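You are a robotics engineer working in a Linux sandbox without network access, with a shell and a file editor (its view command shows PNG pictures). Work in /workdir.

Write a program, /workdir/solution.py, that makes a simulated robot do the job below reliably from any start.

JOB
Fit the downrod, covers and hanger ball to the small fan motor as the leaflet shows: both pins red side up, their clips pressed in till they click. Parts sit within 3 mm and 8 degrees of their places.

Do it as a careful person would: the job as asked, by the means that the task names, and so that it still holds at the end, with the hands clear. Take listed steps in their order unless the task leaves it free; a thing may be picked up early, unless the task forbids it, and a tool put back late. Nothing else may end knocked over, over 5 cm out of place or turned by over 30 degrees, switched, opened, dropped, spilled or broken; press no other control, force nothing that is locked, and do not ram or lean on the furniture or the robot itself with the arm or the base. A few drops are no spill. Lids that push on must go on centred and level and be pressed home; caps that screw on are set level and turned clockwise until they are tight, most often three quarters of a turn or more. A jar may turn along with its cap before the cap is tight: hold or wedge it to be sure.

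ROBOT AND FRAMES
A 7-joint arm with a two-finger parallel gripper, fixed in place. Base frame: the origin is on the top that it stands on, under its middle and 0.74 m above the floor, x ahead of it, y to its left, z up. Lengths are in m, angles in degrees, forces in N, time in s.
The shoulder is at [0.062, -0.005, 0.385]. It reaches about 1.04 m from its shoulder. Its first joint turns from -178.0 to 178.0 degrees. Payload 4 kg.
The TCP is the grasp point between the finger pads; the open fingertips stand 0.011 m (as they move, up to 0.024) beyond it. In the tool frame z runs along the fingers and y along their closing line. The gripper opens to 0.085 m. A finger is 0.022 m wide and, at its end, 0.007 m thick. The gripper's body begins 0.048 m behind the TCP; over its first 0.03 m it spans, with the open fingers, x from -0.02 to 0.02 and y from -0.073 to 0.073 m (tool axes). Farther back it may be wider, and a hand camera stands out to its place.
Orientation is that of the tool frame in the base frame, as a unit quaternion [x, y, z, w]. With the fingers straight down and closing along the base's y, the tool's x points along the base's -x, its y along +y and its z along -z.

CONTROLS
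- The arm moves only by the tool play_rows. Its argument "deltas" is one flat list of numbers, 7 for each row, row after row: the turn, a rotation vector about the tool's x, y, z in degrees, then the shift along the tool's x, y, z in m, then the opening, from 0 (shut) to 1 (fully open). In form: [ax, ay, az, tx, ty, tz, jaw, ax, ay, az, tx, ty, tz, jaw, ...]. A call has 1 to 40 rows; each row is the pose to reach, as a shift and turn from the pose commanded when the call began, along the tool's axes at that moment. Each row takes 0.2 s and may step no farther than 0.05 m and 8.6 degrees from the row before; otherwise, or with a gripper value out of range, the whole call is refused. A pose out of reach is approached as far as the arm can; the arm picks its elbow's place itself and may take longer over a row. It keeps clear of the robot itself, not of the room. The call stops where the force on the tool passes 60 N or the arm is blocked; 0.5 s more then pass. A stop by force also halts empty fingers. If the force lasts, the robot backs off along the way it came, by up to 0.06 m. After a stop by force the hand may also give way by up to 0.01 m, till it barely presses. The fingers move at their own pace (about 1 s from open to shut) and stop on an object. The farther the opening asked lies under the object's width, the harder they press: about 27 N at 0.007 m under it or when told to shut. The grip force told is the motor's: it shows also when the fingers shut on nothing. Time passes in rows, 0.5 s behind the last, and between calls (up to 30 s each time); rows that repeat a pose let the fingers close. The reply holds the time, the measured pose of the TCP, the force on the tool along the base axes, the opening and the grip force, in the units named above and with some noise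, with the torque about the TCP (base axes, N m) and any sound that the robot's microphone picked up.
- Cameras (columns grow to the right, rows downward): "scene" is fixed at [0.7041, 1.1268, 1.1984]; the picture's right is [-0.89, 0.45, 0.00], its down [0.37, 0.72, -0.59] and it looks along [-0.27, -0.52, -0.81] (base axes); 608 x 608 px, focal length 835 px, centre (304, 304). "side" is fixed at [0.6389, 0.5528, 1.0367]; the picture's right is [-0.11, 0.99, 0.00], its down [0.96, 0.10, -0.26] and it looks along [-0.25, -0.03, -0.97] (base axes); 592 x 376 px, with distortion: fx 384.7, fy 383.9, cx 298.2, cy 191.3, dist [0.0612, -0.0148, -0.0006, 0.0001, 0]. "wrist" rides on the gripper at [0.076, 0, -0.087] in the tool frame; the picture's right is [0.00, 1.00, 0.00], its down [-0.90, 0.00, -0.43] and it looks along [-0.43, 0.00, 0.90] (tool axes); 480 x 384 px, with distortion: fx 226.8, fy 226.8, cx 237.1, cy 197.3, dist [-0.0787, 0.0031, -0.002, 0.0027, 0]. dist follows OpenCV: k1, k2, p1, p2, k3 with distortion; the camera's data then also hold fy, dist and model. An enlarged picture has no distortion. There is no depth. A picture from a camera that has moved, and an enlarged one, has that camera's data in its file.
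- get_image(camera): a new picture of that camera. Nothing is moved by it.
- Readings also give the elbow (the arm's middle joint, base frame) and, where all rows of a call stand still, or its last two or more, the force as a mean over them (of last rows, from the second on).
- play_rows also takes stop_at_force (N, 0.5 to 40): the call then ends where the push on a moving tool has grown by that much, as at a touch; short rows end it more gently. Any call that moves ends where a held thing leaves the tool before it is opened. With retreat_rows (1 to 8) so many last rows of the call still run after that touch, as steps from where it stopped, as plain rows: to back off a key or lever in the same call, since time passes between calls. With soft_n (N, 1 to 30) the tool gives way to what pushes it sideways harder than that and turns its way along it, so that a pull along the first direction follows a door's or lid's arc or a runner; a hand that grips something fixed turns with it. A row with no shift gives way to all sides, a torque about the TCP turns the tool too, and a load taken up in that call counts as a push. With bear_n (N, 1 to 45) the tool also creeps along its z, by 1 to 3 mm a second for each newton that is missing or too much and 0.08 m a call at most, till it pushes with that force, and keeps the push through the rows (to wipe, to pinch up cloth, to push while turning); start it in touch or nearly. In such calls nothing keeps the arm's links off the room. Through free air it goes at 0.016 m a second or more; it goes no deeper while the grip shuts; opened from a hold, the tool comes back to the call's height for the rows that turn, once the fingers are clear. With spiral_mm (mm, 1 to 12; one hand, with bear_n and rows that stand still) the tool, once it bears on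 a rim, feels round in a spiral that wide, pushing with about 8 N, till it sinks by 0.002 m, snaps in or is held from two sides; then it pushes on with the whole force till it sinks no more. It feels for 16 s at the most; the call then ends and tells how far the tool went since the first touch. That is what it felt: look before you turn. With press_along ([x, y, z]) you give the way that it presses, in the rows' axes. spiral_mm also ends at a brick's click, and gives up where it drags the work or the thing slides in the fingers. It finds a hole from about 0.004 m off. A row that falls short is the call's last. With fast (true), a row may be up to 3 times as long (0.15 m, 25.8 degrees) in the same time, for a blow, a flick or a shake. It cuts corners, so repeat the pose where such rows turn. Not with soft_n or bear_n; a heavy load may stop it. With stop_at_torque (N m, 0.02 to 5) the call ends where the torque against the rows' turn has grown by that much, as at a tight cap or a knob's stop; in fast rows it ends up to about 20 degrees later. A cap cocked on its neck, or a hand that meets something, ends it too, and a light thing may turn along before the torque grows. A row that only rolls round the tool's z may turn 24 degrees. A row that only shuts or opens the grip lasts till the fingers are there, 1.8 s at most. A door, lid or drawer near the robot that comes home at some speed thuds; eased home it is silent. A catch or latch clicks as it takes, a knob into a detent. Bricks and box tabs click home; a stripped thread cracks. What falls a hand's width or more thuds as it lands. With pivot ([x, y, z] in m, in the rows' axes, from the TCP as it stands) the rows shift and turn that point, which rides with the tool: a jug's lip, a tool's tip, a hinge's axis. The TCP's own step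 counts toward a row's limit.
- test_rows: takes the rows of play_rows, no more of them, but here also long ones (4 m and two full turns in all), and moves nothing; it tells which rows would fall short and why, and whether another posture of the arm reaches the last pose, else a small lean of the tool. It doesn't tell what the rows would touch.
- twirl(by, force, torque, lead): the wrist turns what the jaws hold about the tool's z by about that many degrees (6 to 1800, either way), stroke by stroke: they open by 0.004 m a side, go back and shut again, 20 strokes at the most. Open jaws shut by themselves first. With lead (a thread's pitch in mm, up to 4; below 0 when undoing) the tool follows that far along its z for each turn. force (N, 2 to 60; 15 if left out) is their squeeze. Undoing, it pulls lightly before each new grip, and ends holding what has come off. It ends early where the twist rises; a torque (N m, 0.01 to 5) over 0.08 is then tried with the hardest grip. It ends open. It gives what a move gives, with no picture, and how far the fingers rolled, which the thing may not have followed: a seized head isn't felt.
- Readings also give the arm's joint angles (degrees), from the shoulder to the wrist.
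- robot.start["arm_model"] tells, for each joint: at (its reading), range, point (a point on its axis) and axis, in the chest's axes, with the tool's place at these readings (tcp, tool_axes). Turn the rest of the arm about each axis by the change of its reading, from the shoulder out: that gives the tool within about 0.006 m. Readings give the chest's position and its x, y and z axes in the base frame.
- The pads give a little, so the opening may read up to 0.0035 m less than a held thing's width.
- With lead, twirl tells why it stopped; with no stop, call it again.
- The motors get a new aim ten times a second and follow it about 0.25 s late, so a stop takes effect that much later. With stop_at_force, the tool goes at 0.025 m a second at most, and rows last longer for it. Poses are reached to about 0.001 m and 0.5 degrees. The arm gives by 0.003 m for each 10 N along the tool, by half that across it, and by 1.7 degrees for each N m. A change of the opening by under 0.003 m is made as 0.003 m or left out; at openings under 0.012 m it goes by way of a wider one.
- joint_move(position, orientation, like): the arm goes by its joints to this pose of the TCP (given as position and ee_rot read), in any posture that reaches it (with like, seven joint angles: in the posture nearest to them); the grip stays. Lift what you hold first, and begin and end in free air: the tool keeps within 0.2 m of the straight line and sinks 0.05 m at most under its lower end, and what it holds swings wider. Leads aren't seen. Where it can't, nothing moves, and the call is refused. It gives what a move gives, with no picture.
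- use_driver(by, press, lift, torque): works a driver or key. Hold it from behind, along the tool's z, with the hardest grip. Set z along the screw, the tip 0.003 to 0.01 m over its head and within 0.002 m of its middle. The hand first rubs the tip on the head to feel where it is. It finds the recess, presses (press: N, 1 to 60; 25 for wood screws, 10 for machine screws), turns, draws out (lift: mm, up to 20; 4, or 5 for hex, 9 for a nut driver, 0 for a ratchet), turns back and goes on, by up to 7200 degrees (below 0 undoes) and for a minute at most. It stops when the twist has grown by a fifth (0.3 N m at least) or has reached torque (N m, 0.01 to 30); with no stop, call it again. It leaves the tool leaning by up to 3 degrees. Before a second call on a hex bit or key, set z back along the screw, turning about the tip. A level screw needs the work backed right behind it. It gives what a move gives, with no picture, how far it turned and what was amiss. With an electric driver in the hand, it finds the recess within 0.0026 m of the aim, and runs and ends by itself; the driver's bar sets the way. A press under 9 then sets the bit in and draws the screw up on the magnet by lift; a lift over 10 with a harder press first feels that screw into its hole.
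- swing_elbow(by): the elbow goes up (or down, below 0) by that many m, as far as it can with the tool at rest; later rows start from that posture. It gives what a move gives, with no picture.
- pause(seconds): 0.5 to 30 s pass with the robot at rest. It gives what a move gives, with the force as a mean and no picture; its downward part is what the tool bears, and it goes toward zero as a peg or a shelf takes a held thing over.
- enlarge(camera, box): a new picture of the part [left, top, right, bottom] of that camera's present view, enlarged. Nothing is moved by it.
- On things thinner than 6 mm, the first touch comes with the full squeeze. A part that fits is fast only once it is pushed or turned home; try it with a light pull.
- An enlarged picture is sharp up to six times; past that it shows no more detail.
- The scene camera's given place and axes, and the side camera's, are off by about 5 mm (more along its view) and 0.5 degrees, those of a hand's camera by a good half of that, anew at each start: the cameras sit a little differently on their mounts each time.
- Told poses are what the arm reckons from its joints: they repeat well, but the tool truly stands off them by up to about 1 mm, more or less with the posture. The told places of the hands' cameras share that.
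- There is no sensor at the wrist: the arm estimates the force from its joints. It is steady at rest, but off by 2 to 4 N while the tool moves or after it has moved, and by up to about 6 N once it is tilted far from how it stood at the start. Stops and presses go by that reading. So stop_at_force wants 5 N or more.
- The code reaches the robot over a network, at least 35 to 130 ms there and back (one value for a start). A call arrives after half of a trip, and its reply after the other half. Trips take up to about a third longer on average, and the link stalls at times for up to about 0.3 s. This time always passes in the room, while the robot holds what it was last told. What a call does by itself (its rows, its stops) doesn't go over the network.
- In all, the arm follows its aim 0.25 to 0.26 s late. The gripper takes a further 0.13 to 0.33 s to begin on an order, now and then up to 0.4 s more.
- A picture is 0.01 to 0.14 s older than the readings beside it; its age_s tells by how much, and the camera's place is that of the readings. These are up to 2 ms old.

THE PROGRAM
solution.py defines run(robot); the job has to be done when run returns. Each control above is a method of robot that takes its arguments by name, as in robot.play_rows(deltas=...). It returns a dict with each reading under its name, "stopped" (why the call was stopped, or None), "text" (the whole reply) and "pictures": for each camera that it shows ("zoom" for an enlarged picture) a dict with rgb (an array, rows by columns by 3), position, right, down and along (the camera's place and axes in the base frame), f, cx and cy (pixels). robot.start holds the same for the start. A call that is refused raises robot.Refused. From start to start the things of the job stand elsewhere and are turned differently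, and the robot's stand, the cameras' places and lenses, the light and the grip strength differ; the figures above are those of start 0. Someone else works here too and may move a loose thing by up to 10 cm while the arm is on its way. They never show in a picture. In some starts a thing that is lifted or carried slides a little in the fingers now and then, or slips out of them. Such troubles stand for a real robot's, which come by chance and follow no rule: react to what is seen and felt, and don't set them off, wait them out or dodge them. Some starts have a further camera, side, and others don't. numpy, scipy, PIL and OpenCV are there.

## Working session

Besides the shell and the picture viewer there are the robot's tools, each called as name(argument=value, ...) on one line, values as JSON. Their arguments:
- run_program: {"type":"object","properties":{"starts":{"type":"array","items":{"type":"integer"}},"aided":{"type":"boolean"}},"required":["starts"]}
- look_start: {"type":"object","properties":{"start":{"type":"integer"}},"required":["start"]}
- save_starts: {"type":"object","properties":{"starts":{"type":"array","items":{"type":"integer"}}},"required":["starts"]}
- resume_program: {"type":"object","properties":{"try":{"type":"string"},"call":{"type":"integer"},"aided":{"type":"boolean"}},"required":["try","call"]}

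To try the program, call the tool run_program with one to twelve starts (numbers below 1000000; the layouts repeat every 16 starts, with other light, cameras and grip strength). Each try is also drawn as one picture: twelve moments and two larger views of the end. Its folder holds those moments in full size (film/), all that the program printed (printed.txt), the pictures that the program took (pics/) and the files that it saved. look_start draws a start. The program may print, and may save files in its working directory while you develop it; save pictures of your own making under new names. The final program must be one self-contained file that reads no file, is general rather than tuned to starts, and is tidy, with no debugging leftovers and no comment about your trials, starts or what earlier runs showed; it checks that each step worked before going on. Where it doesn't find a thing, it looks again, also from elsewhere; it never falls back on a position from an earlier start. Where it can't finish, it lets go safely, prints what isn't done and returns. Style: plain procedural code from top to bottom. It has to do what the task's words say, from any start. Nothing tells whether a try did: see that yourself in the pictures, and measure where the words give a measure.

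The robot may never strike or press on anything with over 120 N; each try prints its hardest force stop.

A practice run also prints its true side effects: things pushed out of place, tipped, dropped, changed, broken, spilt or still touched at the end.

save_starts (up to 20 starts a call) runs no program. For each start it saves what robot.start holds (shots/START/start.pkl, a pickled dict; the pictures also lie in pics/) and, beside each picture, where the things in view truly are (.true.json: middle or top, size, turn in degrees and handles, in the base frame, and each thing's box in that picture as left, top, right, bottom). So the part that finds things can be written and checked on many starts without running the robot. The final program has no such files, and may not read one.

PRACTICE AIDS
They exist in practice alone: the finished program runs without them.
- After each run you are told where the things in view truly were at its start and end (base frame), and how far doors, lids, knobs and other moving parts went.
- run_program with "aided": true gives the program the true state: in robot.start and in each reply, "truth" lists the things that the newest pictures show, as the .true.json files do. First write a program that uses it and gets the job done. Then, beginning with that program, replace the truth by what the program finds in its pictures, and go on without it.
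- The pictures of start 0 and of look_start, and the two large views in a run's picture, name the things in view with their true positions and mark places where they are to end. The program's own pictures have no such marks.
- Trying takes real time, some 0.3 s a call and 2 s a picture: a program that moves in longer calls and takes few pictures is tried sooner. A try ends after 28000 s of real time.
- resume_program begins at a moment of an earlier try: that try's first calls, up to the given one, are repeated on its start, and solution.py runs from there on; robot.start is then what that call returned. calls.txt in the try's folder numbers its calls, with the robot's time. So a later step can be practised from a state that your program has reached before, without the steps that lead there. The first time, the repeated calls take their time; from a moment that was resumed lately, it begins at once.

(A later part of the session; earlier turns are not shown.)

```bash
cd /workdir; cat src/a_head.py src/d_arm.py
```

```text
"""Fits the downrod, pins, clips, covers and hanger ball to the fan motor.

Lengths are in mm, angles in degrees, poses are 4 x 4 matrices in the base frame.
The kit frame has its origin on the table under the motor's axis, x along the
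coupling's cross hole towards the downrod's holder and y towards the leaflet.
Parts are measured by fitting their outlines to the edges in enlarged pictures.
"""
from contextlib import suppress
from functools import cache
from itertools import islice, product

import cv2
import numpy as np
from scipy.linalg import block_diag
from scipy.spatial.transform import Rotation

X, Y, Z = np.eye(3)
FULL_OPENING = 85.0
BOARD_TOP = 9.0
ROD_HOLDER = (175, 65)
CLIP_BLOCKS = ((-145, -112), (-205, -112))
ROD_LENGTH = 152.0
LOWER_HOLE = 107.0     # height of the coupling's cross hole
BALL_HOLE = 32.0       # height of the ball's cross hole over its foot
SLEEVE = 16.0          # outer radius of the coupling and of the ball's neck
PIN_LENGTH = 43.2      # from the head to the tip
PIN_HOLE = 36.55       # from the head to the hole for the clip
WIRE = 1.4
LOOP_TOP = np.array([0, 3.3, 41.0])   # where the fingertips bear on a clip
OVER_LOOSE_PARTS = 105.0

rig = {}      # the robot, its last reading, the pose last commanded, the cameras' corrections
things = {}   # what has been found, by name


class Trouble(Exception):
    """A step did not work."""


class Impasse(Trouble):
    """Trying the step again would not help."""


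# ---------------------------------------------------------------- poses

def unit(v):
    return v / np.maximum(np.linalg.norm(v, axis=-1, keepdims=True), 1e-9)


def shift(x, y=None, z=None):
    T = np.eye(4)
    T[:3, 3] = x if y is None else (x, y, z)
    return T


def turn(axis, degrees=1.0):
    T = np.eye(4)
    T[:3, :3] = cv2.Rodrigues(np.radians(degrees) * np.asarray(axis, float))[0]
    return T


def inverse(T):
    return np.linalg.inv(T)


def carry(T, points):
    return np.asarray(points, float) @ T[:3, :3].T + T[:3, 3]


def turn_vector(T):
    return Rotation.from_matrix(T[:3, :3]).as_rotvec(degrees=True)


def turned_about(T, point, rotation):
    return shift(point) @ rotation @ shift(-np.asarray(point)) @ T


def angle_between(a, b):
    return float(np.degrees(np.arccos(np.clip(unit(a) @ unit(b), -1, 1))))


def aligning(a, b):
    """The least turn that brings direction a onto b."""
    return turn(unit(np.cross(a, b)), angle_between(a, b))


def heading(v):
    return float(np.degrees(np.arctan2(v[1], v[0])))


def wrapped(degrees, period=360.0):
    return (degrees + period / 2) % period - period / 2


def apart(A, B):
    """Distance and angle between two poses."""
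    D = inverse(A) @ B
    return float(np.linalg.norm(D[:3, 3])), float(np.linalg.norm(turn_vector(D)))


def hand_turn(azimuth, lean=0.0):
    """Fingers down with the camera towards the azimuth; the hand leans that way too, or away if lean < 0."""
    return turn(Z, azimuth) @ turn(Y, lean) @ turn(X, 180)


# ---------------------------------------------------------------- the arm's postures and clearance

def chain(joints):
    """The tool's pose, and each joint's point and axis, at these joint angles."""
    arm, T = rig["arm"], np.eye(4)
    points, axes = [], []
    for point, axis, change in zip(arm["points"], arm["axes"], joints - arm["at"]):
        points.append(carry(T, point))
        axes.append(T[:3, :3] @ axis)
        step = turn(axis, change)
        step[:3, 3] = point - step[:3, :3] @ point
        T = T @ step
    return T @ arm["tool"], np.array(points), np.array(axes)


def beyond_range(joints, margin):
    low, high = rig["arm"]["range"].T
    return joints - np.clip(joints, low + margin, high - margin)


def settle(goal, joints, limits=1.0):
    """Joint angles near the given ones that reach the goal, elbow up and off the joints' ends; None if there are none."""
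    for _ in range(40):
        T, points, axes = chain(joints)
        miss = np.r_[T[:3, 3] - goal[:3, 3], 5 * turn_vector(T @ inverse(goal))]
        over = beyond_range(joints, np.array([25, 3, 25, 6, 25, 10, 25]))
        J = np.vstack([np.radians(np.cross(axes, T[:3, 3] - points)).T, 5 * axes.T,
                       0.02 * np.eye(7)[2], 0.1 * limits * np.diag(over != 0), 0.03 * np.eye(7)])
        step = np.linalg.lstsq(J, -np.r_[miss, 0.02 * joints[2], 0.1 * limits * over, np.zeros(7)], rcond=None)[0]
        joints = joints + step * min(1.0, 20 / (np.abs(step).max() + 1e-9))
        if np.abs(step).max() < 0.3:
            break
    return joints if np.linalg.norm(miss) < 4 and not (limits and beyond_range(joints, 2.5).any()) else None


def stretch(T):
    """How far the wrist is from the shoulder with the tool at T."""
    return float(np.linalg.norm(carry(T, rig["arm"]["wrist"]) - rig["arm"]["points"][1]))


def in_reach(T, spare=6.0):
    return 0.37 * rig["arm"]["span"] < stretch(T) < rig["arm"]["span"] - spare


def postures(goal, near):
    """The postures that reach the goal, the easiest first."""
    if not in_reach(goal, 2.0):
        return []
    outward = heading(carry(goal, rig["arm"]["wrist"]) - rig["arm"]["points"][0])
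    plain = settle(goal, np.array([outward, 40, 0, 80, 5, 50, wrapped(heading(goal[:3, 0]) - outward)]), limits=0)
    if plain is None:
        return []
    found = []
    for seed in (wrapped(plain), wrapped(plain * [1, 1, 1, 1, 1, -1, 1] + [0, 0, 0, 0, 180, 0, 180])):
        others = [seed - 360 * np.sign(seed[k]) * np.eye(7)[k] for k in (4, 6) if abs(seed[k]) > 150]
        found += [q for q in (settle(goal, s) for s in [seed] + others) if q is not None and arm_clearance(q) > 0]
    return sorted(found, key=lambda q: 2 * abs(q[2]) + 0.4 * abs(q[4]) + 0.6 * np.abs(q - near).max())


def kit():
    return things["board"]["T"]


def room_clearance(points):
    """How far points of the kit frame are from the leaflet, the wiring boxes beside the board and the wall."""
    x, y, z = points.T
    leaflet = np.max([np.abs(x) - 265, z - 270, 0.87 * (140 - y) + 0.5 * z], axis=0)
    return np.min([leaflet, np.max([405 - x, 40 - y, z - 45], axis=0), 470 - y], axis=0)


def clearance(points, without=()):
    """The least distance from these points to what stands on the table."""
    if "motor" not in things:
        return float(points[:, 2].min() - 240)
    least = min(room_clearance(carry(inverse(kit()), points)).min(), STAND["distance"](points).min())
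    if "table" not in without:
        least = min(least, points[:, 2].min())
    for name, thing in things.items():
        if name not in without and not thing["held"] and not thing.get("lost"):
            middle, radius = thing["shape"]["bound"]
            near = points[np.linalg.norm(points - carry(thing["T"], middle), axis=1) < radius + max(least, 0)]
            if len(near):
                least = min(least, thing["shape"]["distance"](carry(inverse(thing["T"]), near)).min())
    return float(least)


def links(joints, count):
    """Points along the middle of the upper arm, the forearm and the wrist."""
    T, points, _ = chain(joints)
    corners = [points[1], points[3], points[5], carry(T, [0, 0, -180])]
    return np.vstack([np.linspace(a, b, count) for a, b in zip(corners, corners[1:])])


def arm_clearance(joints):
    return clearance(links(joints, 6)) - 50


def hand_points(width):
    """Points all over the hand and what it holds, in the tool frame."""
    load = [carry(t["T"], t["shape"]["skin"]) for t in things.values() if t["held"]]
    return np.vstack([hand_shape(width)["skin"]] + load)


# ---------------------------------------------------------------- moving

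def take_reading(reply):
    T = shift(1000 * np.asarray(reply["position"]))
    T[:3, :3] = Rotation.from_quat(reply["ee_rot"]).as_matrix()
    rig.update(tool=T, width=1000 * reply["width"], joints=np.array(reply["joint angles"], float),
               force=np.array(reply["force"], float), still=False)
    rig["heard"] = rig.get("heard", "") + str(reply.get("heard") or "")
    return reply


def set_up(robot):
    start, model = robot.start, robot.start["arm_model"]
    things.clear()
    rig.clear()
    take_reading(start)
    chest = shift(1000 * np.asarray(start["chest position"]))
    chest[:3, :3] = np.transpose(start["chest axes"])
    tool = shift(1000 * np.asarray(model["tcp"]))
    tool[:3, :3] = Rotation.from_matrix(np.transpose(model["tool_axes"])).as_matrix()
    tool = chest @ tool
    points = carry(chest, 1000 * np.asarray(model["point"]))
    rig["arm"] = dict(points=points, axes=unit(np.asarray(model["axis"]) @ chest[:3, :3].T), tool=tool,
                      at=np.array(model["at"]), range=np.array(model["range"], float), wrist=carry(inverse(tool), points[5]),
                      span=np.linalg.norm(points[3] - points[1]) + np.linalg.norm(points[5] - points[3]))
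    rig["arm"]["range"][1, 0] = -6.0   # farther back the upper arm comes near the pole
    rig.update(robot=robot, aim=tool.copy(), opening=FULL_OPENING, drift=np.eye(4), still=True,
               cameras=start["pictures"], mount=inverse(tool) @ camera_pose(start["pictures"]["wrist"]),
               lens=dict(wrist=estimate(np.eye(4), [3, 3, 4, 0.3, 0.3, 0.3]),
                         scene=estimate(np.eye(4), [5, 5, 10, 0.5, 0.5, 0.5])))


def held():
    return next((name for name, thing in things.items() if thing["held"]), None)


def check_grip(reply):
    """Notices when the held part is no longer between the fingers."""
    name = held()
    if name and ("left the tool" in str(reply["stopped"]) or rig["width"] < max(0.5, things[name]["gripped"] - 4)):
        things[name].update(T=rig["tool"] @ things[name]["T"], held=False, lost=True)
        raise Trouble(f"the {name} slipped out of the fingers")


def steps_through(poses, pace):
    """Steps of pace mm that lead from the first pose straight through the others."""
    steps = []
    for last, goal in zip(poses, poses[1:]):
        D = inverse(last) @ goal
        count = int(max(np.linalg.norm(D[:3, 3]) / pace, np.linalg.norm(turn_vector(D)) / min(7.0, 2 * pace))) + 1
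        steps += [last @ shift(D[:3, 3] * k / count) @ turn(turn_vector(D), k / count) for k in range(1, count + 1)]
    return steps


def rows_of(poses):
    offsets = [inverse(rig["aim"]) @ T for T in poses]
    return [float(v) for D in offsets for v in (*turn_vector(D), *D[:3, 3] / 1000, rig["opening"] / FULL_OPENING)]


def glide(*goals, pace=25.0, dwell=0, **how):
    """Moves in straight lines through the goals. Returns why the move stopped early, or None."""
    steps = steps_through([rig["aim"], *goals], pace) + [goals[-1]] * dwell
    for first in range(0, len(steps), 40):
        poses = steps[first:first + 40]
        reply = take_reading(rig["robot"].play_rows(deltas=rows_of(poses), **how))
        distance, angle = apart(rig["tool"], poses[-1])
        stopped = reply["stopped"] or ("it fell short" if distance > 20 or angle > 6 else None)
        rig["aim"] = (rig["tool"] if stopped or "bear_n" in how else poses[-1]).copy()
        check_grip(reply)
        if stopped:
            return stopped
    return None


def set_jaws(opening):
    """Orders an opening for the empty hand and waits for the fingers."""
    before, rig["opening"] = rig["width"], opening
    if abs(before - opening) > 1:
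        glide(rig["aim"])
    for _ in range(3):
        if opening > before + 2 and abs(rig["width"] - opening) > 1.5:
            glide(rig["aim"], dwell=2)


def raised(T, height):
    """T lifted by so much, and drawn in or pushed out as far as the arm's reach asks."""
    T = shift(0, 0, height) @ T
    outward = unit((carry(T, rig["arm"]["wrist"]) - rig["arm"]["points"][1]) * [1, 1, 0])
    for _ in range(20 if height else 0):
        if not in_reach(T):
            T = shift(outward * (5 if stretch(T) < 0.6 * rig["arm"]["span"] else -5)) @ T
    return T


def joint_path(first, last, step):
    return np.linspace(first, last, int(np.abs(last - first).max() / step) + 4)


def swing_is_clear(first, last, points):
    """Whether turning all joints evenly from one posture to the other keeps clear and near the straight line."""
    path = joint_path(first, last, 3)
    poses = [chain(q)[0] for q in path]
    track = np.array([T[:3, 3] for T in poses])
    line = np.linspace(track[0], track[-1], 20)
    if np.linalg.norm(track[:, None] - line, axis=2).min(axis=1).max() > 170:
        return False
    if track[:, 2].min() < min(track[0, 2], track[-1, 2]) - 40:
        return False
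    if np.ptp(track[:, :2], axis=0).max() > 80 and min(carry(T, points)[:, 2].min() for T in poses) < OVER_LOOSE_PARTS:
        return False
    arm_room = min(0.0, arm_clearance(first) - 1)
    for T, q in zip(poses, path):
        from_ends = min(sum(apart(T, end)) for end in (poses[0], poses[-1]))
        if clearance(carry(T, points)) < min(18, 8 + from_ends / 5) or arm_clearance(q) < arm_room:
            return False
    return True


def climb(T, joints, level, points):
    """Poses from T up to this level, the hand getting more upright if it has to, and the last posture; None if barred."""
    height = level - T[2, 3]
    if height <= 0:
        return [T], joints
    room, erect = min(3.0, clearance(carry(T, points)) - 0.5), turn_vector(aligning(T[:3, 2], -Z))
    for share in (0, 0.4, 0.8):
        poses = [T, raised(T, min(40.0, 0.4 * height)), raised(turned_about(T, T[:3, 3], turn(erect, share)), height)]
        end = settle_near(poses[-1], joints)
        if end is not None and not beyond_range(end, 2).any() and all(
                clearance(carry(step, points)) > room for step in steps_through(poses, 15)):
            return poses, end
    return None


def routes(goal):
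    """Ways to the goal: the poses to rise through, the postures to swing through and the poses to come down through."""
    points, ends, climbs = hand_points(rig["width"]), postures(goal, rig["joints"]), {}
    for rank, hops in sorted(product(range(len(ends)), (1, 2, 3)), key=lambda pair: 1.5 * pair[0] + pair[1]):
        for level in (0, *range(130, 431, 30)):
            for T, joints in (rig["aim"], rig["joints"]), (goal, ends[rank]):
                if (level, *joints) not in climbs:
                    climbs[level, *joints] = climb(T, joints, level, points)
            up, down = climbs[level, *rig["joints"]], climbs[level, *ends[rank]]
            stops = np.linspace(up[1], down[1], hops + 1) if up and down else []
            if len(stops) and all(swing_is_clear(p, q, points) for p, q in zip(stops, stops[1:])):
                yield up[0][1:], [(chain(q)[0], q) for q in stops[1:-1]] + [(down[0][-1], down[1])], down[0][-2::-1]
                break


def settle_near(goal, joints):
    """The posture in which a short straight move from these joint angles ends."""
    for _ in range(14):
        T, points, axes = chain(joints)
        miss, over = np.r_[T[:3, 3] - goal[:3, 3], 5 * turn_vector(T @ inverse(goal))], beyond_range(joints, 4)
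        J = np.vstack([np.radians(np.cross(axes, T[:3, 3] - points)).T, 5 * axes.T, np.diag(over != 0), 0.3 * np.eye(7)])
        step = np.linalg.lstsq(J, -np.r_[miss, over, np.zeros(7)], rcond=None)[0]
        joints = joints + step * min(1.0, 12 / (np.abs(step).max() + 1e-9))
    return joints if np.linalg.norm(miss) < 5 else None


def swing(T, joints):
    """Turns the joints to this pose and posture; if that is refused, goes by rows or in halves. Returns whether the arm could."""
    robot = rig["robot"]
    try:
        reply = take_reading(robot.joint_move(position=(T[:3, 3] / 1000).tolist(), like=joints.tolist(),
                                              orientation=Rotation.from_matrix(T[:3, :3]).as_quat().tolist()))
        rig["aim"] = T.copy() if apart(rig["tool"], T)[0] < 5 else rig["tool"].copy()
        check_grip(reply)
        stopped = reply["stopped"]
    except robot.Refused:
        poses = [chain(q)[0] for q in joint_path(rig["joints"], joints, 12)[1:-1]] + [T]
        if "fall short" in robot.test_rows(deltas=rows_of(poses))["text"]:
            half, before = (joints - rig["joints"]) / 2, rig["joints"]
            if np.abs(half).max() < 30 or not swing(chain(before + half)[0], before + half):
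                return False
            return np.abs(before + half - rig["joints"]).max() < 25 and swing(T, joints)
        stopped = glide(*poses)
    rig["drift"] = np.eye(4)
    if stopped:
        raise Trouble("the arm was stopped on its way")
    return True


def stand_tall():
    """Lifts the hand high and turns it upright. Returns whether that changed anything."""
    points = hand_points(rig["width"])
    up = climb(rig["aim"], rig["joints"], 350, points)
    if up is None:
        return False
    top = up[0][-1]
    upright = raised(turned_about(top, top[:3, 3], aligning(top[:3, 2], -Z)), 20)
    if sum(apart(upright, rig["aim"])) < 30 or any(clearance(carry(T, points)) < 15 for T in steps_through([top, upright], 15)):
        return False
    glide(*up[0][1:], upright)
    return True


def travel(goal):
    """Goes to the goal over everything that stands on the table; where there is no way, from higher up."""
    for _ in range(6):
        start = rig["aim"]
        for up, hops, down in routes(goal):
            if up:
                glide(*up)
            if all(swing(T, joints) for T, joints in hops):
                if down:
                    glide(*down)
                if apart(goal, rig["tool"])[0] < 6:
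                    return
            if rig["aim"] is not start:
                break
        else:
            if not stand_tall():
                break
    raise Trouble("the arm found no clear way")


# ---------------------------------------------------------------- taking pictures

def come_to_rest():
    if not rig["still"]:
        check_grip(take_reading(rig["robot"].pause(seconds=0.6)))
        rig["still"] = True


def snapshot(camera):
    come_to_rest()
    return make_view(rig["robot"].get_image(camera=camera)["pictures"][camera], camera)


def enlargement(camera, box):
    come_to_rest()
    return rig["robot"].enlarge(camera=camera, box=[int(v) for v in np.round(box)])["pictures"]["zoom"]


def close_up(camera, point, size):
    """An enlarged view that takes in about size mm around a point."""
    come_to_rest()
    whole = rig["cameras"][camera]
    told = rig["tool"] @ rig["mount"] if camera == "wrist" else camera_pose(whole)
    local = carry(inverse(told @ rig["lens"][camera]["T"]), point)
    flat = np.clip(local[:2] / max(local[2], 1.0), -1.3, 1.3)
    bend = whole["dist"][0] if whole.get("dist") is not None else 0.0
    frame = np.array(whole["rgb"].shape[1::-1], float)
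    half = frame / 2 * np.clip(size * whole["f"] / max(local[2], 1.0) / frame[1], 1 / 6, 0.9)
    middle = np.clip(whole["f"] * flat * (1 + bend * flat @ flat) + [whole["cx"], whole["cy"]], half, frame - half)
    view = make_view(enlargement(camera, np.r_[middle - half, middle + half]), camera)
    if camera == "wrist":
        rig["tool"] = view["tool"].copy()
    return view


def mosaic():
    """One sharp view of all that the wrist camera sees beyond the fingers, put together from four enlargements."""
    frame = np.tile(rig["cameras"]["wrist"]["rgb"].shape[1::-1], 2)
    pictures = [enlargement("wrist", frame * [u, v, u + 0.37, v + 0.37]) for u in (0.15, 0.48) for v in (0, 0.33)]
    f = pictures[0]["f"]
    starts = np.array([(-p["cx"] * f / p["f"], -p["cy"] * f / p["f"]) for p in pictures])
    ends = starts + [frame[:2] * f / p["f"] for p in pictures]
    corner = np.sort(starts, axis=0)[1]
    size = tuple((np.sort(ends, axis=0)[-2] - corner).astype(int).tolist())
    total, weights = 0.0, 0.0
    for picture, start in zip(pictures, starts):
        k, rgb = f / picture["f"], np.ascontiguousarray(picture["rgb"])
        into = np.c_[k * np.eye(2), start - corner + (k - 1) / 2]
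        ramps = [np.minimum(np.arange(n), np.arange(n)[::-1]).clip(0, 25) ** 2 + 1.0 for n in rgb.shape[:2]]
        weight = cv2.warpAffine(np.outer(*ramps).astype(np.float32), into, size)[..., None] + 1e-6
        total = total + weight * cv2.warpAffine(rgb, into, size, borderMode=cv2.BORDER_REPLICATE)
        weights = weights + weight
    return make_view(dict(pictures[0], rgb=total / weights + 0.5, cx=-corner[0], cy=-corner[1]), "wrist")


def looking_at(point, azimuth, lean, distance):
    """The tool's pose that puts the point in the middle of the wrist picture."""
    return shift(point) @ hand_turn(azimuth, lean) @ shift(-carry(rig["mount"], [0, 0, distance]))


def can_stand(T, room, width=None, without=()):
    points = carry(T, hand_points(rig["width"] if width is None else width))
    return in_reach(T) and clearance(points, without) > room and bool(postures(T, rig["joints"]))


def look_from(point, azimuth, lean, distance):
    """Brings the wrist camera to look at the point, as nearly from the given side as the arm and the room allow."""
    options = [(abs(a) / 3 + abs(b) + c / 3, a, b, c) for a in range(-180, 180, 15)
               for b in range(-50, 41, 10) for c in (0, 30, 70, 120, 180) if abs(lean + b) <= 56]
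    poses = (looking_at(point, azimuth + a, lean + b, distance + c) for _, a, b, c in sorted(options))
    for T in islice((T for T in poses if can_stand(T, 22)), 0, 60, 20):
        with suppress(Trouble):
            return travel(T)
    raise Trouble("the camera can't be brought there")
```

```bash
cd /workdir; cat src/e_plan.py
```

```text
# ---------------------------------------------------------------- choosing grips

# How a part may rest on a level top, as turns about its y: first as it is needed, then ever farther from that.
TILTS = dict(rod=(0, 90), pin=(-6.6, 90), clip=(0, 90, -90), cover=(0, 96.5), ring=(0,), canopy=(0, 51, 180), ball=(0, 103, 180))


def kind(name):
    return name.split()[-1]


def grounded(part, T):
    """The part turned as T turns it, with its middle over the origin and its lowest point level with that."""
    middle = carry(T, SHAPES[part]["bound"][0])
    return shift(-middle[0], -middle[1], -carry(T, SHAPES[part]["skin"])[:, 2].min()) @ T


def rests(part):
    return [grounded(part, turn(Y, tilt)) for tilt in TILTS[part]]


def grip(rotation, point, across, depth, width, opening, cost=0.0, makeshift=False):
    """A way to hold a part: the point, in the part's frame, lies so far across the pads and so deep between them.

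    A makeshift grip only serves to bring the part to a better place."""
    pinch = np.array([across, 0, fingertip(width) - depth])
    return dict(T=shift(point) @ rotation @ shift(-pinch), pinch=pinch, width=width, opening=opening, cost=cost,
                makeshift=makeshift, tight=False)


def present_grip(name):
    """The grip in which the held part is seen to be."""
    return dict(things[name]["way"], T=inverse(things[name]["T"]), slack=1.0)


def head_grip(roll, side, lean, depth, skew=0, outward=0.0):
    """By two sides of a pin's head, the pads ending flush with it or so much farther out."""
    flush = 11 - (5 - depth * np.sin(np.radians(lean))) / np.cos(np.radians(lean))
    return grip(turn(X, roll) @ hand_turn(90 - 90 * side + skew, side * lean), (5.5 + outward, 0, 0), -side * flush * (lean >= 0),
                depth, (14 if roll % 180 else 12) + abs(skew) / 11, 24 + abs(skew) / 8,
                abs(lean) / 4 - 4 * depth + 5 * abs(skew) + 10 * outward, skew != 0)


def pin_grips():
    """By two sides of the head; by the head's ends, over the shank; or by the shank."""
    ways = []
    for roll, side in product((0, 90, 180, 270), (1, -1)):
        for lean, depth, skew in product((-45, -35, -25, -12, 0, 10, 18, 25, 35, 50), (3, 1.5, 0, -1.5), (0, -25, 25)):
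            ways.append(head_grip(roll, side, lean, depth, skew))
        for lean, across in product((0, 15, 25, 35, 45, 55, 65), (-9, -6, -1, 1, 6, 9)):
            ways.append(grip(turn(X, roll + (90 - lean if roll % 180 else lean)) @ hand_turn(90 * side), (5.5, 0, 0), across,
                             -4.3 if lean == 45 else -3.7, 11, 22, 20 + abs(lean - 40) / 2 + abs(across), True))
        for lean, low in product((-35, -45, -55), (-2.5, -1.5)):
            ways.append(grip(turn(X, roll) @ hand_turn(90 - 90 * side, side * lean), carry(turn(X, roll), (-21, 0, low)),
                             -11 * side, 0, 6, 20, 60 + low))
    for roll, side, lean, along, depth in product(range(0, 360, 15), (1, -1), (-40, -20, 0, 20, 40), (-14, -22, -32), (3, 1.2)):
        ways.append(grip(turn(X, roll) @ hand_turn(90 - 90 * side, side * lean), (along, 0, 0), 8 * side * np.sign(lean),
                         depth, 6, 16, 130 + abs(lean) / 2 - along - 5 * depth, True))
    return ways


def rolling_grips():
    """By the outer end of the head of a pin in its hole, which leaves room to roll the hand with it.

    Such a pin can't pop out, so the pads need not be square to the head."""
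    ways = []
    for aslant, lean, roll, side in product((0, 15, -15, 30, -30), (18, 25, 10, 35), (0, 90, 180, 270), (1, -1)):
        way = head_grip(roll, side, lean, 2.5, outward=3.5)
        ways.append(dict(way, T=turn(X, aslant) @ way["T"], width=way["width"] + abs(aslant) / 12, opening=21 + abs(aslant) / 10,
                         cost=way["cost"] + 3 * abs(aslant)))
    return ways


def clip_grips():
    """By the faces of the loop, with a corner of the pads, from the side to which it bulges."""
    ways = []
    for side, lean, y, z in product((1, -1), (0, 12, 25, 32, 40), (-6, -2, 1, 2.5, 3.5, 4.5, 5.5), (27, 29, 31, 32.5, 34)):
        way = grip(hand_turn(90 * side, side * lean), (0, y, z), -11 * side, 0, WIRE, 13)
        across, _, along = carry(inverse(way["T"]), SHAPES["clip"]["lines"][:, :3]).T
        ways.append(dict(way, cost=40 - np.sum((np.abs(across) < 11) & (along < fingertip(WIRE)))))
    return ways


def loop_pinches():
    """Ways to come down round the outer part of a clip's loop, for which there is room even beside the rod."""
    return [grip(hand_turn(90 * side, side * lean), (0, y, 33), -11 * side, 0, 7, 7.5, 10 * y + lean / 3)
            for y, lean, side in product((4.5, 5.5, 6.5), (12, 25, 32, 40), (1, -1))]


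def fingertip_presses():
    """Ways to set the fingertips astride the top of a clip's loop: a narrow gap holds it without wedging it round."""
    return [grip(hand_turn(90 + 90 * side, side * lean), LOOP_TOP, -across * side, 0, 4, 4, 3 * lean + across + 6 * (side < 0))
            for lean, across, side in product((0, 4, 7, 10, 14), (0, 4, 7), (1, -1))]


@cache
def grips(part):
    """The ways to hold a part, the best first. Tight ones, for want of room, open less and go nearer to things."""
    around, steep, across = range(0, 360, 15), (-55, -45, -35, 35, 45), (-115, -90, -65, 65, 90, 115)
    if part == "rod":
        ways = [grip(hand_turn(a, lean), (0, 0, 136), 0, 12, 21.3, 40, abs(lean) + abs(wrapped(a, 180)) / 3)
                for a in around for lean in (0, -12, -24)]
        ways += [grip(hand_turn(a, lean), (0, 0, 128), 0, 1.5, 21.3, 36, 90) for a in range(0, 360, 5) for lean in steep]
        ways += [grip(hand_turn(a, lean), (0, 0, 76), 0, 3, 21.3, 36, 150, True) for a in range(0, 360, 10) for lean in across]
    elif part == "ball":
        ways = [grip(hand_turn(a, lean), (0, 0, 41), 0, 11, 32, 50, abs(lean)) for a in around for lean in (0, -12, -24)]
        ways += [grip(hand_turn(a, lean), (0, 0, 39), 0, 6, 32, 50, 40 + abs(lean)) for a in around for lean in steep]
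        ways += [grip(hand_turn(a, lean), (0, 0, 17), 0, 4, 45.5, 64, 200, True) for a in around for lean in (-135, -145, 135, 145)]
        ways += [grip(hand_turn(a, lean), (0, 0, 33), 0, 5, 32, 50, 150, True) for a in around for lean in across]
    elif part == "cover":
        ways = [grip(hand_turn(a, lean), (0, 0, 74.5), -4, 8, 36, 56, abs(lean + 42)) for a in around for lean in (-42, -50)]
        ways += [grip(hand_turn(a, lean), (0, 0, 75), 0, 5, 36, 56, 150, True) for a in around for lean in across]
    elif part == "ring":
        ways = [grip(hand_turn(a, lean), (0, 0, 2), -10.5, 0.5, 58, 76, abs(lean + 44)) for a in around for lean in (-44, -52)]
    elif part == "canopy":
        ways = [grip(turn(Z, a) @ turn(Y, 16) @ hand_turn(side, lean), carry(turn(Z, a), (56.5, 0, 45)), 0, 7, 3.8, 20, abs(lean))
                for a in around for side in (90, 270) for lean in (0, -15)]
    elif part == "clip":
        ways = clip_grips()
    else:
        ways = pin_grips()
    ways += [dict(way, opening=way["width"] + 6, cost=way["cost"] + 250, tight=True) for way in ways if part != "clip"]
    return sorted(ways, key=lambda way: way["cost"])


def floor_distance(part, T):
    """How far a part at T is off the board and the table; below zero, how deep it is in them."""
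    points = carry(inverse(kit()) @ T, SHAPES[part]["skin"])
    return float(min(SHAPES["board"]["distance"](points).min(), points[:, 2].min()))


def hand_room(T, width, without):
    return clearance(carry(T, hand_shape(width)["skin"]), without)


def points_down(T):
    return T[2, 2] < -0.45


def above(T, height):
    """The tool's pose from which it comes down on T in the plane of its pads."""
    return shift(height * unit(Z - T[2, 1] * T[:3, 1])) @ T


def awkwardness(T):
    found = postures(T, rig["joints"])
    return min((abs(q[2]) + 0.15 * abs(q[4]) + 0.15 * abs(q[6]) + 2 * max(0, 25 - q[3]) + np.abs(beyond_range(q, 15)).sum()
                for q in found), default=np.inf)


def cost_of_taking(name, way, pose, margin=0.0):
    """How awkward it is for the open hand to come down on the part at this pose; infinite if it can't."""
    T = pose @ way["T"]
    if not (points_down(T) and in_reach(T, 6 + 3 * margin) and in_reach(above(T, 45), 6 + 3 * margin)):
        return np.inf
    gap, margin = floor_distance(kind(name), pose), margin - 0.6 * way["tight"]
    T = shift(0, 0, -gap * (abs(gap) < 2.5)) @ T   # a part that seems all but to touch the floor does
    clear = (min(hand_room(T, w, [name]) for w in (way["width"], way["opening"])) > 1.0 + margin
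             and hand_room(T, way["opening"], [name, "board", "table"]) > 2.5 + margin
             and all(hand_room(above(T, h), way["opening"], [name]) > 4 + 3 * min(margin, 0) for h in (15, 30, 50, 80, 120, 170)))
    return way["cost"] + max(awkwardness(T), awkwardness(above(T, 45))) if clear else np.inf


def cheapest(options, cost, tries):
    """The first few options whose cost is finite, as pairs of cost and option, the cheapest first."""
    rated = ((c, option) for option in options if np.isfinite(c := cost(option)))
    return sorted(islice(rated, tries), key=lambda pair: pair[0])


def cost_of_fitting(name, way, goal, known):
    """How awkward it is to bring the part through the goal's poses with this grip; infinite if it can't be done."""
    tools, slack = [pose @ way["T"] for pose in goal["poses"]], way.get("slack", 0.0)
    key = tuple(np.round(tools[0].ravel(), 2))
    if key not in known:
        clear = not way["makeshift"] and all(points_down(T) and in_reach(T, 6 - 3 * slack) for T in tools)
        clear = clear and all(hand_room(T, way["width"], [name]) > 0.6 - slack for T in tools)
        clear = clear and hand_room(tools[0], way["width"] + 3.5, [name]) > -0.7 - slack
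        known[key] = max(awkwardness(T) for T in tools) if clear else np.inf
    return goal["cost"] + known[key]


def is_vacant(name, T):
    """Whether nothing else is known to be where this part would be."""
    column = carry(T, SHAPES[kind(name)]["bound"][0]) + np.outer(range(-8, 9, 4), Z)
    return clearance(column, [name, "board", "table", "holders"]) > 2


def holder_poses(name):
    """The poses that the part would have in the kit's holders for it, as far as these are empty."""
    poses = dict(rod=[shift(*ROD_HOLDER, BOARD_TOP) @ turn(Z, 25)], clip=[shift(x, y - 2.4, 13.7) for x, y in CLIP_BLOCKS])
    return [kit() @ T for T in poses.get(kind(name), []) if is_vacant(name, kit() @ T)]


def free_spots(name):
    """Open places on the board, in easy reach, the roomiest first."""
    spots = []
    for x, y in product(range(-320, 321, 20), range(-140, 81, 20)):
        spot = carry(kit(), [x, y, BOARD_TOP])
        room = clearance(spot[None] + [0, 0, 12], [name, "board", "table"])
        far = np.linalg.norm((spot - rig["arm"]["points"][0])[:2]) / rig["arm"]["span"]
        if room > things[name]["shape"]["bound"][1] + 8:
            way_there = np.linalg.norm(spot - pose_of(name)[:3, 3])
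            spots.append((min(room, 90) - 300 * max(0, abs(far - 0.72) - 0.1) - 0.05 * way_there, spot))
    apart_spots = []
    for _, spot in sorted(spots, key=lambda pair: -pair[0]):
        if all(np.linalg.norm(spot - other) > 55 for other in apart_spots):
            apart_spots.append(spot)
    return apart_spots


def places(name, rest):
    """For each spot, the poses in which the part may be laid down so. An upright rod or clip goes into its holder."""
    if kind(name) == "clip" and rest[2, 2] > 0.999:
        return [[T, turned_about(T, carry(T, [0, 2.4, 0]), turn(Z, 180))] for T in holder_poses(name)]
    spots = [T[:3, 3] for T in holder_poses(name) if rest[2, 2] > 0.999] + free_spots(name)[:8]
    return [[shift(spot) @ turn(Z, yaw) @ rest for yaw in range(0, 360, 20)] for spot in spots]


def clears_floor(part, rest, way):
    T = rest @ way["T"]
    return points_down(T) and (part == "clip" or carry(T, hand_shape(way["opening"])["skin"])[:, 2].min() > 0.4)


def plan_taking(name, goals, relay=True, more_ways=()):
    """A grip and the goal that it leads to; or, failing that, a grip and a place to lay the part down first.

    A held part keeps its grip. Returns None if there is no plan."""
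    part, pose, known = kind(name), pose_of(name), {}
    ways = sorted([*grips(part), *more_ways], key=lambda way: way["cost"])

    def best_goal(way):
        return min(((cost_of_fitting(name, way, goal, known), goal) for goal in goals), key=lambda pair: pair[0])

    def taking(at, rest, tries):
        """The grips that can take the part at a pose and then fit it or, given a rest, lay it down so."""
        in_hand = at is pose and things[name]["held"]

        def cost(way):
            if not points_down(at @ way["T"]) or rest is not None and not clears_floor(part, rest, way):
                return np.inf
            onward = best_goal(way)[0] if rest is None else 0.0
            return onward if in_hand or np.isinf(onward) else onward + cost_of_taking(name, way, at)
        return cheapest([present_grip(name)] if in_hand else ways, cost, tries)

    for _, way in taking(pose, None, 24):
        return way, best_goal(way)[1], None
    if not relay or not any(np.isfinite(best_goal(way)[0]) for way in ways):
        return None
    upright, *fallen = rests(part)[:1 if part in ("rod", "clip") else 2]
    steps = [(upright, None), (grounded(part, pose), upright)]
    for rest, next_rest in steps + [step for T in fallen for step in ((T, upright), (grounded(part, pose), T))]:
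        firsts = taking(pose, rest, 40)
        for poses in places(name, rest) if firsts else []:
            plans = []
            for place in poses:
                for cost, (first, way) in cheapest(firsts, lambda f: cost_of_taking(name, f[1], place, -0.8), 1):
                    plans += [(first + cost + onward, way, place) for onward, _ in taking(place, next_rest, 1)]
            if plans:
                _, way, place = min(plans, key=lambda plan: plan[0])
                return way, None, place
    return None
```

```bash
cd /workdir; cat src/c_vision.py src/f_kit.py
```

```text
# ---------------------------------------------------------------- fitting outlines to pictures

def doubt(body, spread, axes=np.eye(4)):
    """Takes the body's pose as known but for this spread along and about the axes, which are given in its own frame."""
    R, p = axes[:3, :3], axes[:3, 3]
    motions = np.block([[R, np.radians(np.cross(p, R.T)).T], [np.zeros((3, 3)), R]]) * spread
    body.update(prior=body["T"].copy(), trust=inverse(motions @ motions.T))
    if body["shape"] and body["shape"].get("plain"):
        body["trust"][5, 5] += 100   # nothing shows how it is turned about its axis
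    return body


def estimate(T, spread, shape=None, held=False):
    """A pose that fitting may improve. That of a held thing is given in the tool frame."""
    return doubt(dict(T=T.copy(), shape=shape, held=held), spread)


def rely_on(body, slack):
    """Takes the last fit as what is known of the pose from now on, with some slack."""
    body.update(prior=body["T"].copy(), trust=inverse(body["scatter"] + np.diag(np.square(slack))))


def camera_pose(picture):
    T = shift(1000 * np.asarray(picture["position"]))
    axes = np.column_stack([picture["right"], picture["down"], picture["along"]])
    T[:3, :3] = Rotation.from_matrix(axes).as_matrix()
    return T


def make_view(picture, camera):
    """An undistorted picture with all that is needed to project into it."""
    f, cx, cy = picture["f"], picture["cx"] - 0.5, picture["cy"] - 0.5
    rgb = np.ascontiguousarray(picture["rgb"], np.uint8)
    if picture.get("dist") is not None:
        lens = np.array([[f, 0, cx], [0, picture.get("fy", f), cy], [0, 0, 1]])
        rgb = cv2.undistort(rgb, lens, np.asarray(picture["dist"], float), None,
                            np.array([[f, 0, cx], [0, f, cy], [0, 0, 1]]))
    soft = cv2.GaussianBlur(np.sqrt(rgb.astype(np.float32) + 8), (0, 0), 0.8)
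    gx, gy = (cv2.Scharr(soft, -1, i, 1 - i) / 32 for i in (1, 0))
    told, drift = camera_pose(picture), rig["drift"].copy()
    drift[:3, 3] *= 1.5 / max(np.linalg.norm(drift[:3, 3]), 1.5)   # the arm's reckoning is never farther off
    return dict(camera=camera, rgb=rgb, gx=gx, gy=gy, f=f, centre=np.array([cx, cy]), told=told,
                grain=max(0.03, 2.5 * float(np.percentile(np.linalg.norm(gx, axis=2), 40))),
                lens=rig["lens"][camera], drift=estimate(drift, [0.7] * 3 + [0.1] * 3), links=links(rig["joints"], 14),
                tool=told @ inverse(rig["mount"]) if camera == "wrist" else rig["tool"].copy(), width=rig["width"])


def true_tool(view):
    """Where the tool stood; the drift is what the arm's own reckoning is off by."""
    return view["tool"] @ view["drift"]["T"]


def eye_pose(view):
    return (true_tool(view) @ rig["mount"] if view["camera"] == "wrist" else view["told"]) @ view["lens"]["T"]


def project(view, points):
    local = carry(inverse(eye_pose(view)), points)
    return view["f"] * local[..., :2] / np.maximum(local[..., 2:], 1.0) + view["centre"]


def on_plane(view, pixels, height):
    """Where the rays through these pixels meet a level plane."""
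    eye = eye_pose(view)
    flat = (np.asarray(pixels, float) - view["centre"]) / view["f"]
    rays = flat @ eye[:3, :2].T + eye[:3, 2]
    return eye[:3, 3] + rays * (height - eye[2, 3]) / np.minimum(rays[..., 2:], -1e-3)


def in_picture(view, pixels, border=2):
    rows, columns = view["rgb"].shape[:2]
    return np.all((pixels >= border) & (pixels <= np.array([columns, rows]) - 1 - border), axis=-1)


def sample(image, pixels):
    """Bilinear samples at a two-dimensional array of pixels."""
    return cv2.remap(image, pixels.astype(np.float32), None, cv2.INTER_LINEAR)


def placed(body, view):
    return true_tool(view) @ body["T"] if body["held"] else body["T"]


def hidden(points, eye, shape, T):
    """Which points a shape standing at T hides from the eye."""
    back = inverse(T)
    points = carry(back, points)
    sight = carry(back, eye) - points
    rays = unit(sight)
    middle, radius = shape["bound"]
    nearest = np.sum((middle - points) * rays, axis=1)
    half = np.sqrt(np.maximum(radius ** 2 + nearest ** 2 - np.sum((middle - points) ** 2, axis=1), 0))
    first, last = np.maximum(nearest - half, 0.5), np.minimum(nearest + half, np.linalg.norm(sight, axis=1) - 25)
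    meets = np.flatnonzero((half > 0) & (last > first))
    steps = first[meets, None] + (last - first)[meets, None] * np.linspace(0, 1, 70) ** 1.3
    covered = np.zeros(len(points), bool)
    covered[meets] = shape["solid"](points[meets, None] + steps[..., None] * rays[meets, None]).any(axis=1)
    return covered


def in_sight(view, points, bodies):
    """The indices of the points that lie in the picture and that neither the robot nor these bodies hide."""
    eye = eye_pose(view)[:3, 3]
    seen = np.flatnonzero(in_picture(view, project(view, points)))
    if view["camera"] == "scene":
        off_ray = np.cross(unit(points[seen] - eye)[:, None], view["links"] - eye)
        nearer = np.linalg.norm(view["links"] - eye, axis=1) < np.linalg.norm(points[seen] - eye, axis=1)[:, None]
        seen = seen[~np.any(nearer & (np.linalg.norm(off_ray, axis=2) < 50), axis=1)]
        seen = seen[~hidden(points[seen], eye, STAND, np.eye(4))]
    hand = hand_shape(view["width"] if view["width"] > 3 else -2)   # nothing is made out through a mere slit
    for shape, pose in [(b["shape"], placed(b, view)) for b in bodies] + [(hand, true_tool(view))]:
        seen = seen[~hidden(points[seen], eye, shape, pose)]
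    return seen


def outline(view, body, others=()):
    """Points and tangents, in the body's frame, of the edges that the view should show."""
    T = placed(body, view)
    points, tangents = edges_from(body["shape"], carry(inverse(T), eye_pose(view)[:3, 3]))
    seen = in_sight(view, carry(T, points), [body] + [other for other in others if other is not body])
    return points[seen], tangents[seen]


def pixels_and_normals(view, body, points, tangents):
    T = placed(body, view)
    pixels = project(view, carry(T, points))
    along = unit(project(view, carry(T, points + 0.1 * tangents)) - pixels)
    return pixels, along[:, ::-1] * [1, -1]


def pixels_per_mm(view, body):
    return view["f"] / np.linalg.norm(carry(placed(body, view), body["shape"]["bound"][0]) - eye_pose(view)[:3, 3])


def sides(view, body):
    """How many pixels beside the outline its edges lie: a wire has two."""
    half = WIRE / 2 * pixels_per_mm(view, body)
    return (-half, half) if "wire" in body["shape"] else (0.0,)


def edge_strength(view, pixels, normals, offsets):
    """Contrast across the outline, at these offsets along each normal, in units of the picture's grain."""
    total = 0
    for aside in (-1.2, 0, 1.2):
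        spots = (pixels + aside * normals[:, ::-1] * [-1, 1])[:, None] + offsets[:, None] * normals[:, None]
        total = total + sample(view["gx"], spots) * normals[:, :1, None] + sample(view["gy"], spots) * normals[:, 1:, None]
    return np.linalg.norm(total, axis=2) / (3 * view["grain"])


def nearest_edges(view, body, pixels, normals, reach):
    """For each outline point the offset of the likeliest edge within reach, and how clear it is (0 to 1)."""
    offsets, halves = np.arange(-np.ceil(reach) - 1, np.ceil(reach) + 2), sides(view, body)
    strength = np.prod([edge_strength(view, pixels, normals, offsets + h) for h in halves], axis=0) ** (1 / len(halves))
    before, here, after = strength[:, :-2], strength[:, 1:-1], strength[:, 2:]
    clear = np.where((here >= before) & (here > after), here ** 2 / (here ** 2 + 2.5), 0)
    best = np.argmax(clear * here ** 0.3 * np.exp(-(offsets[1:-1] / reach) ** 2), axis=1)
    a, b, c, clear = (v[np.arange(len(best)), best] for v in (before, here, after, clear))
    return offsets[1:-1][best] + np.clip((c - a) / np.maximum(4 * b - 2 * a - 2 * c, 1e-6), -0.5, 0.5), clear


def support(view, body, others=(), reach=1.6):
    """The share of the body's outline in sight that lies on edges of the picture, and the share that is in sight."""
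    points, tangents = outline(view, body, others)
    if len(points) < 12:
        return 0.0, 0.0
    offsets, clear = nearest_edges(view, body, *pixels_and_normals(view, body, points, tangents), reach)
    return float(np.mean(clear * (np.abs(offsets) <= reach))), min(1.0, len(points) / len(body["shape"]["lines"]))


def edge_maps(view):
    """For twelve directions, how clearly an edge crosses each near every pixel."""
    if "maps" not in view:
        xx, xy, yy = (np.sum(view[a] * view[b], axis=2) for a, b in (("gx", "gx"), ("gx", "gy"), ("gy", "gy")))
        energy = xx + yy
        sharp = energy / (energy + 0.6 * cv2.dilate(energy, np.ones((3, 3))) + 5 * view["grain"] ** 2) / (energy + 1e-9)
        view["maps"] = []
        for a in np.arange(12) * np.pi / 12:
            c, s = float(np.cos(a)), float(np.sin(a))
            along = c * c * xx + 2 * c * s * xy + s * s * yy
            response = 1.6 * sharp * along * (along / (energy + 1e-9)) ** 4
            view["maps"].append(cv2.GaussianBlur(cv2.dilate(response, np.ones((2, 2))), (0, 0), 1.0))
    return view["maps"]


def colour_maps(view):
    """How well every pixel matches each of the parts' colours."""
    if "colours" not in view:
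        r, g, b = np.moveaxis(cv2.GaussianBlur(view["rgb"].astype(np.float32) + 4, (0, 0), 0.8), -1, 0)

        def between(value, none, full):
            return np.clip((value - none) / (full - none), 0, 1)

        grey = between(g / b, 1.48, 1.34) * between(r / g, 0.8, 0.9) * between(r / g, 1.25, 1.15)
        black = between(g, 150, 105) * between(g - r, 12, 6) * between(r - b, 40, 25)
        view["colours"] = dict(grey=grey, other=1 - grey, white=grey * between(g, 60, 110), black=black,
                               red=between(r / g, 1.25, 1.7) * between((g - b) / np.maximum(r - b, 1), 0.46, 0.34),
                               brass=between(g / b, 1.6, 2.1) * between(r / g, 0.95, 1.05))
    return view["colours"]


def patches(part, T, eye):
    """The colours and points by which a part standing at T is known from the eye."""
    sight = unit(carry(inverse(T), eye))
    return [(colour, carry(T, points)) for colour, points, facing in PAINT[part] if facing is None or sight @ facing > 0.3]


def slide(maps, pixels, reach):
    """The mean of each map at its pixel, for every shift of the pixels by up to reach."""
    side = 2 * reach + 1
    total = np.zeros((side, side), np.float32)
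    for image, (u, v) in zip(maps, (np.floor(pixels + 1).astype(int) - reach).tolist()):
        window = image[max(v, 0):max(v + side, 0), max(u, 0):max(u + side, 0)]
        if window.size:
            total[max(-v, 0):max(-v, 0) + window.shape[0], max(-u, 0):max(-u, 0) + window.shape[1]] += window
    return total / max(len(pixels), 1)


def shift_scores(view, body, pixels, normals, reach):
    """How well an outline lies on the edges when shifted by each step up to reach pixels."""
    maps = [edge_maps(view)[k] for k in np.round(np.arctan2(normals[:, 1], normals[:, 0]) / np.pi * 12).astype(int) % 12]
    return np.mean([slide(maps, pixels + half * normals, reach) for half in sides(view, body)], axis=0)


def best_shift(view, body, pixels, normals, reach):
    reach = int(np.ceil(reach))
    score = shift_scores(view, body, pixels, normals, reach)
    steps = np.arange(-reach, reach + 1) / reach
    row, column = np.unravel_index(np.argmax(score * (1 - 0.1 * (steps ** 2 + steps[:, None] ** 2))), score.shape)
    return np.array([column - reach, row - reach], float)


def solve(matches, unknowns, tolerance):
    """Moves the unknown poses so that the matched outline points fall on their edges."""
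    where = {id(u): slice(6 * i, 6 * i + 6) for i, u in enumerate(unknowns)}
    for _ in range(3):
        errors = [inverse(u["prior"]) @ u["T"] for u in unknowns]
        H = block_diag(*[u["trust"] for u in unknowns])
        g = H @ np.concatenate([np.r_[E[:3, 3], turn_vector(E)] for E in errors])
        for view, body, points, normals, targets, clear in matches:
            T = inverse(eye_pose(view)) @ placed(body, view)
            local = carry(T, points)
            flat = local[:, :2] / local[:, 2:]
            miss = np.sum((view["f"] * flat + view["centre"] - targets) * normals, axis=1)
            pull = view["f"] / local[:, 2:] * np.c_[normals, -np.sum(flat * normals, axis=1)]
            J = np.zeros((len(points), len(g)))
            to_tool = inverse(true_tool(view)) @ eye_pose(view)
            drifts = int(body["held"]) - int(view["camera"] == "wrist")
            for u, way, at in ((body, pull @ T[:3, :3], points), (view["lens"], -pull, local),
                               (view["drift"], drifts * pull @ to_tool[:3, :3].T, carry(to_tool, local))):
                if id(u) in where:
                    J[:, where[id(u)]] = np.c_[way, np.radians(np.cross(at, way))]
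            noise = 0.3 ** 2 + (0.1 * pixels_per_mm(view, body)) ** 2
            weight = clear / (1 + (miss / tolerance) ** 2) ** 2 * 16 / (len(points) + 40) / noise
            H += J.T @ (J * weight[:, None])
            g += J.T @ (miss * weight)
        scatter = inverse(H)
        step = -scatter @ g
        for u in unknowns:
            part = where[id(u)]
            u.update(T=u["T"] @ shift(step[part][:3]) @ turn(step[part][3:]), scatter=scatter[part, part])


def fit(pairs, unknowns, search=0.0, others=(), reaches=(9, 6, 4, 2.5, 2)):
    """Fits the unknowns to pairs of a view and a body, after a coarse search over so many mm.

    Returns each pair's support and share in sight."""
    for step, reach in enumerate(([None] if search else []) + list(reaches)):
        if step % 2 == 0 or search and step == 1:
            outlines = [(view, body, *outline(view, body, others)) for view, body in pairs]
        matches = []
        for view, body, points, tangents in outlines:
            if len(points) >= 12:
                pixels, normals = pixels_and_normals(view, body, points, tangents)
                if reach is None:
                    jump, clear = best_shift(view, body, pixels, normals, search * pixels_per_mm(view, body)), 0.5
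                else:
                    offsets, clear = nearest_edges(view, body, pixels, normals, reach)
                    jump = offsets[:, None] * normals
                matches.append((view, body, points, normals, pixels + jump, clear))
        solve(matches, unknowns, 0.7 * (reach or 1e3))
    return np.array([support(view, body, others) for view, body in pairs])


# ---------------------------------------------------------------- finding the kit

def kit_from_colour(views):
    """The pose at which the green board, with the motor standing on it, best matches the views."""
    pitch, axis = 6.0, np.arange(-1250.0, 1251.0, 6.0)
    x, y = np.meshgrid(axis, axis)
    layers = []
    for height in (BOARD_TOP, 45.0):
        green = np.zeros(x.shape, np.float32)
        for view in views:
            pixels = project(view, np.dstack([x, y, np.full(x.shape, height)]))
            r, g, b = np.moveaxis(sample(view["rgb"], pixels).astype(np.float32) + 3, -1, 0)
            green += np.where((g > 1.12 * r) & (g > 1.18 * b), 1.0, -0.3) * in_picture(view, pixels) * (r + g + b > 15)
        layers.append(np.clip(green, -0.3, 1))
    u, v = np.meshgrid(*[np.arange(-75, 76) * pitch] * 2)
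    motor = cv2.filter2D(layers[1], -1, -2 * (np.hypot(u, v) < 98).astype(np.float32))
    best = (-np.inf, None)
    for yaw in range(0, 360, 3):
        outside = SHAPES["board"]["distance"](carry(turn(Z, -yaw), np.dstack([u, v, np.full(u.shape, BOARD_TOP)])))
        pattern = np.where(outside <= 0, np.hypot(u, v) > 150, -1.5 * (outside < 40)).astype(np.float32)
        _, score, _, (column, row) = cv2.minMaxLoc(cv2.filter2D(layers[0], -1, pattern) + motor)
        if score > best[0]:
            best = score, shift(axis[column], axis[row], 0) @ turn(Z, yaw)
    return best[1]


def place_kit(T):
    for name in ("motor", "board", "holders"):
        things[name] = estimate(T, [4, 4, 0.3, 0.03, 0.03, 0.5], SHAPES[name])


def outward(point):
    """The azimuth that points away from the robot."""
    return heading(point - rig["arm"]["points"][0])


def over(x, y):
    """Brings the wrist camera high over a point of the kit frame, with the fingers out of the way."""
    point = carry(kit(), [x, y, BOARD_TOP])
    look_from(point - 115 * turn(Z, outward(point))[:3, 0], outward(point), -10, 460)
    return point


def find_kit():
    """Finds the board and the motor on it; where the guess is not borne out, looks from further places."""
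    views = [snapshot("scene"), snapshot("wrist")]
    for azimuth in (0, 50, -50, 100, -100):
        place_kit(kit_from_colour(views))
        board = doubt(things["board"], [30, 30, 0.3, 0.03, 0.03, 4])
        try:
            over(0, -30)
            views.append(snapshot("wrist"))
            found = fit([(views[-1], board)], [board, rig["lens"]["wrist"]], 40, [things["motor"]])[0, 0]
            if found > 0.5:
                return place_kit(board["T"])
        except Trouble:
            pass
        things.clear()
        travel(turn(Z, azimuth) @ shift(480, 0, 420) @ hand_turn(0, -20))
        views.append(snapshot("wrist"))
    raise Trouble("the kit was not found")


def calibrate():
    """Measures how both cameras really sit, on the coupling and on the fingers."""
    motor, board, lens = things["motor"], things["board"], rig["lens"]
    coupling, pairs = carry(kit(), [0, 0, 105]), []
    set_jaws(50)
    for azimuth in (-80, 0, 80):
        T = shift(coupling + [0, 0, 80]) @ hand_turn(outward(coupling) + azimuth)
        glide(T) if pairs else travel(T)
        pairs.append((close_up("wrist", coupling, 90), motor))
    unknowns = [motor, lens["wrist"]] + [view["drift"] for view, _ in pairs]
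    fit(pairs, unknowns, 15)
    for opening in (50, 14):
        set_jaws(opening)
        view = close_up("wrist", carry(rig["tool"], [6, 0, 0]), max(45, opening + 25))
        pairs.append((view, estimate(np.eye(4), [1] * 6, fingers_shape(view["width"]), held=True)))
    found = fit(pairs, unknowns, 2)
    if found[:, 0].min() < 0.6:
        raise Trouble("the motor's coupling was not recognised")
    place_kit(motor["T"])
    set_jaws(FULL_OPENING)


def calibrate_scene_camera():
    """Measures how the scene camera really stands, on the board and the coupling."""
    lens, motor = rig["lens"]["scene"], things["motor"]
    pairs = [(snapshot("scene"), things["board"])]
    fit(pairs, [lens], 30, [motor])
    pairs.append((close_up("scene", carry(kit(), [0, 0, 105]), 90), motor))
    fit(pairs, [lens], 8, [motor])
    rely_on(lens, [0.7, 0.7, 1.5, 0.02, 0.02, 0.1])
```

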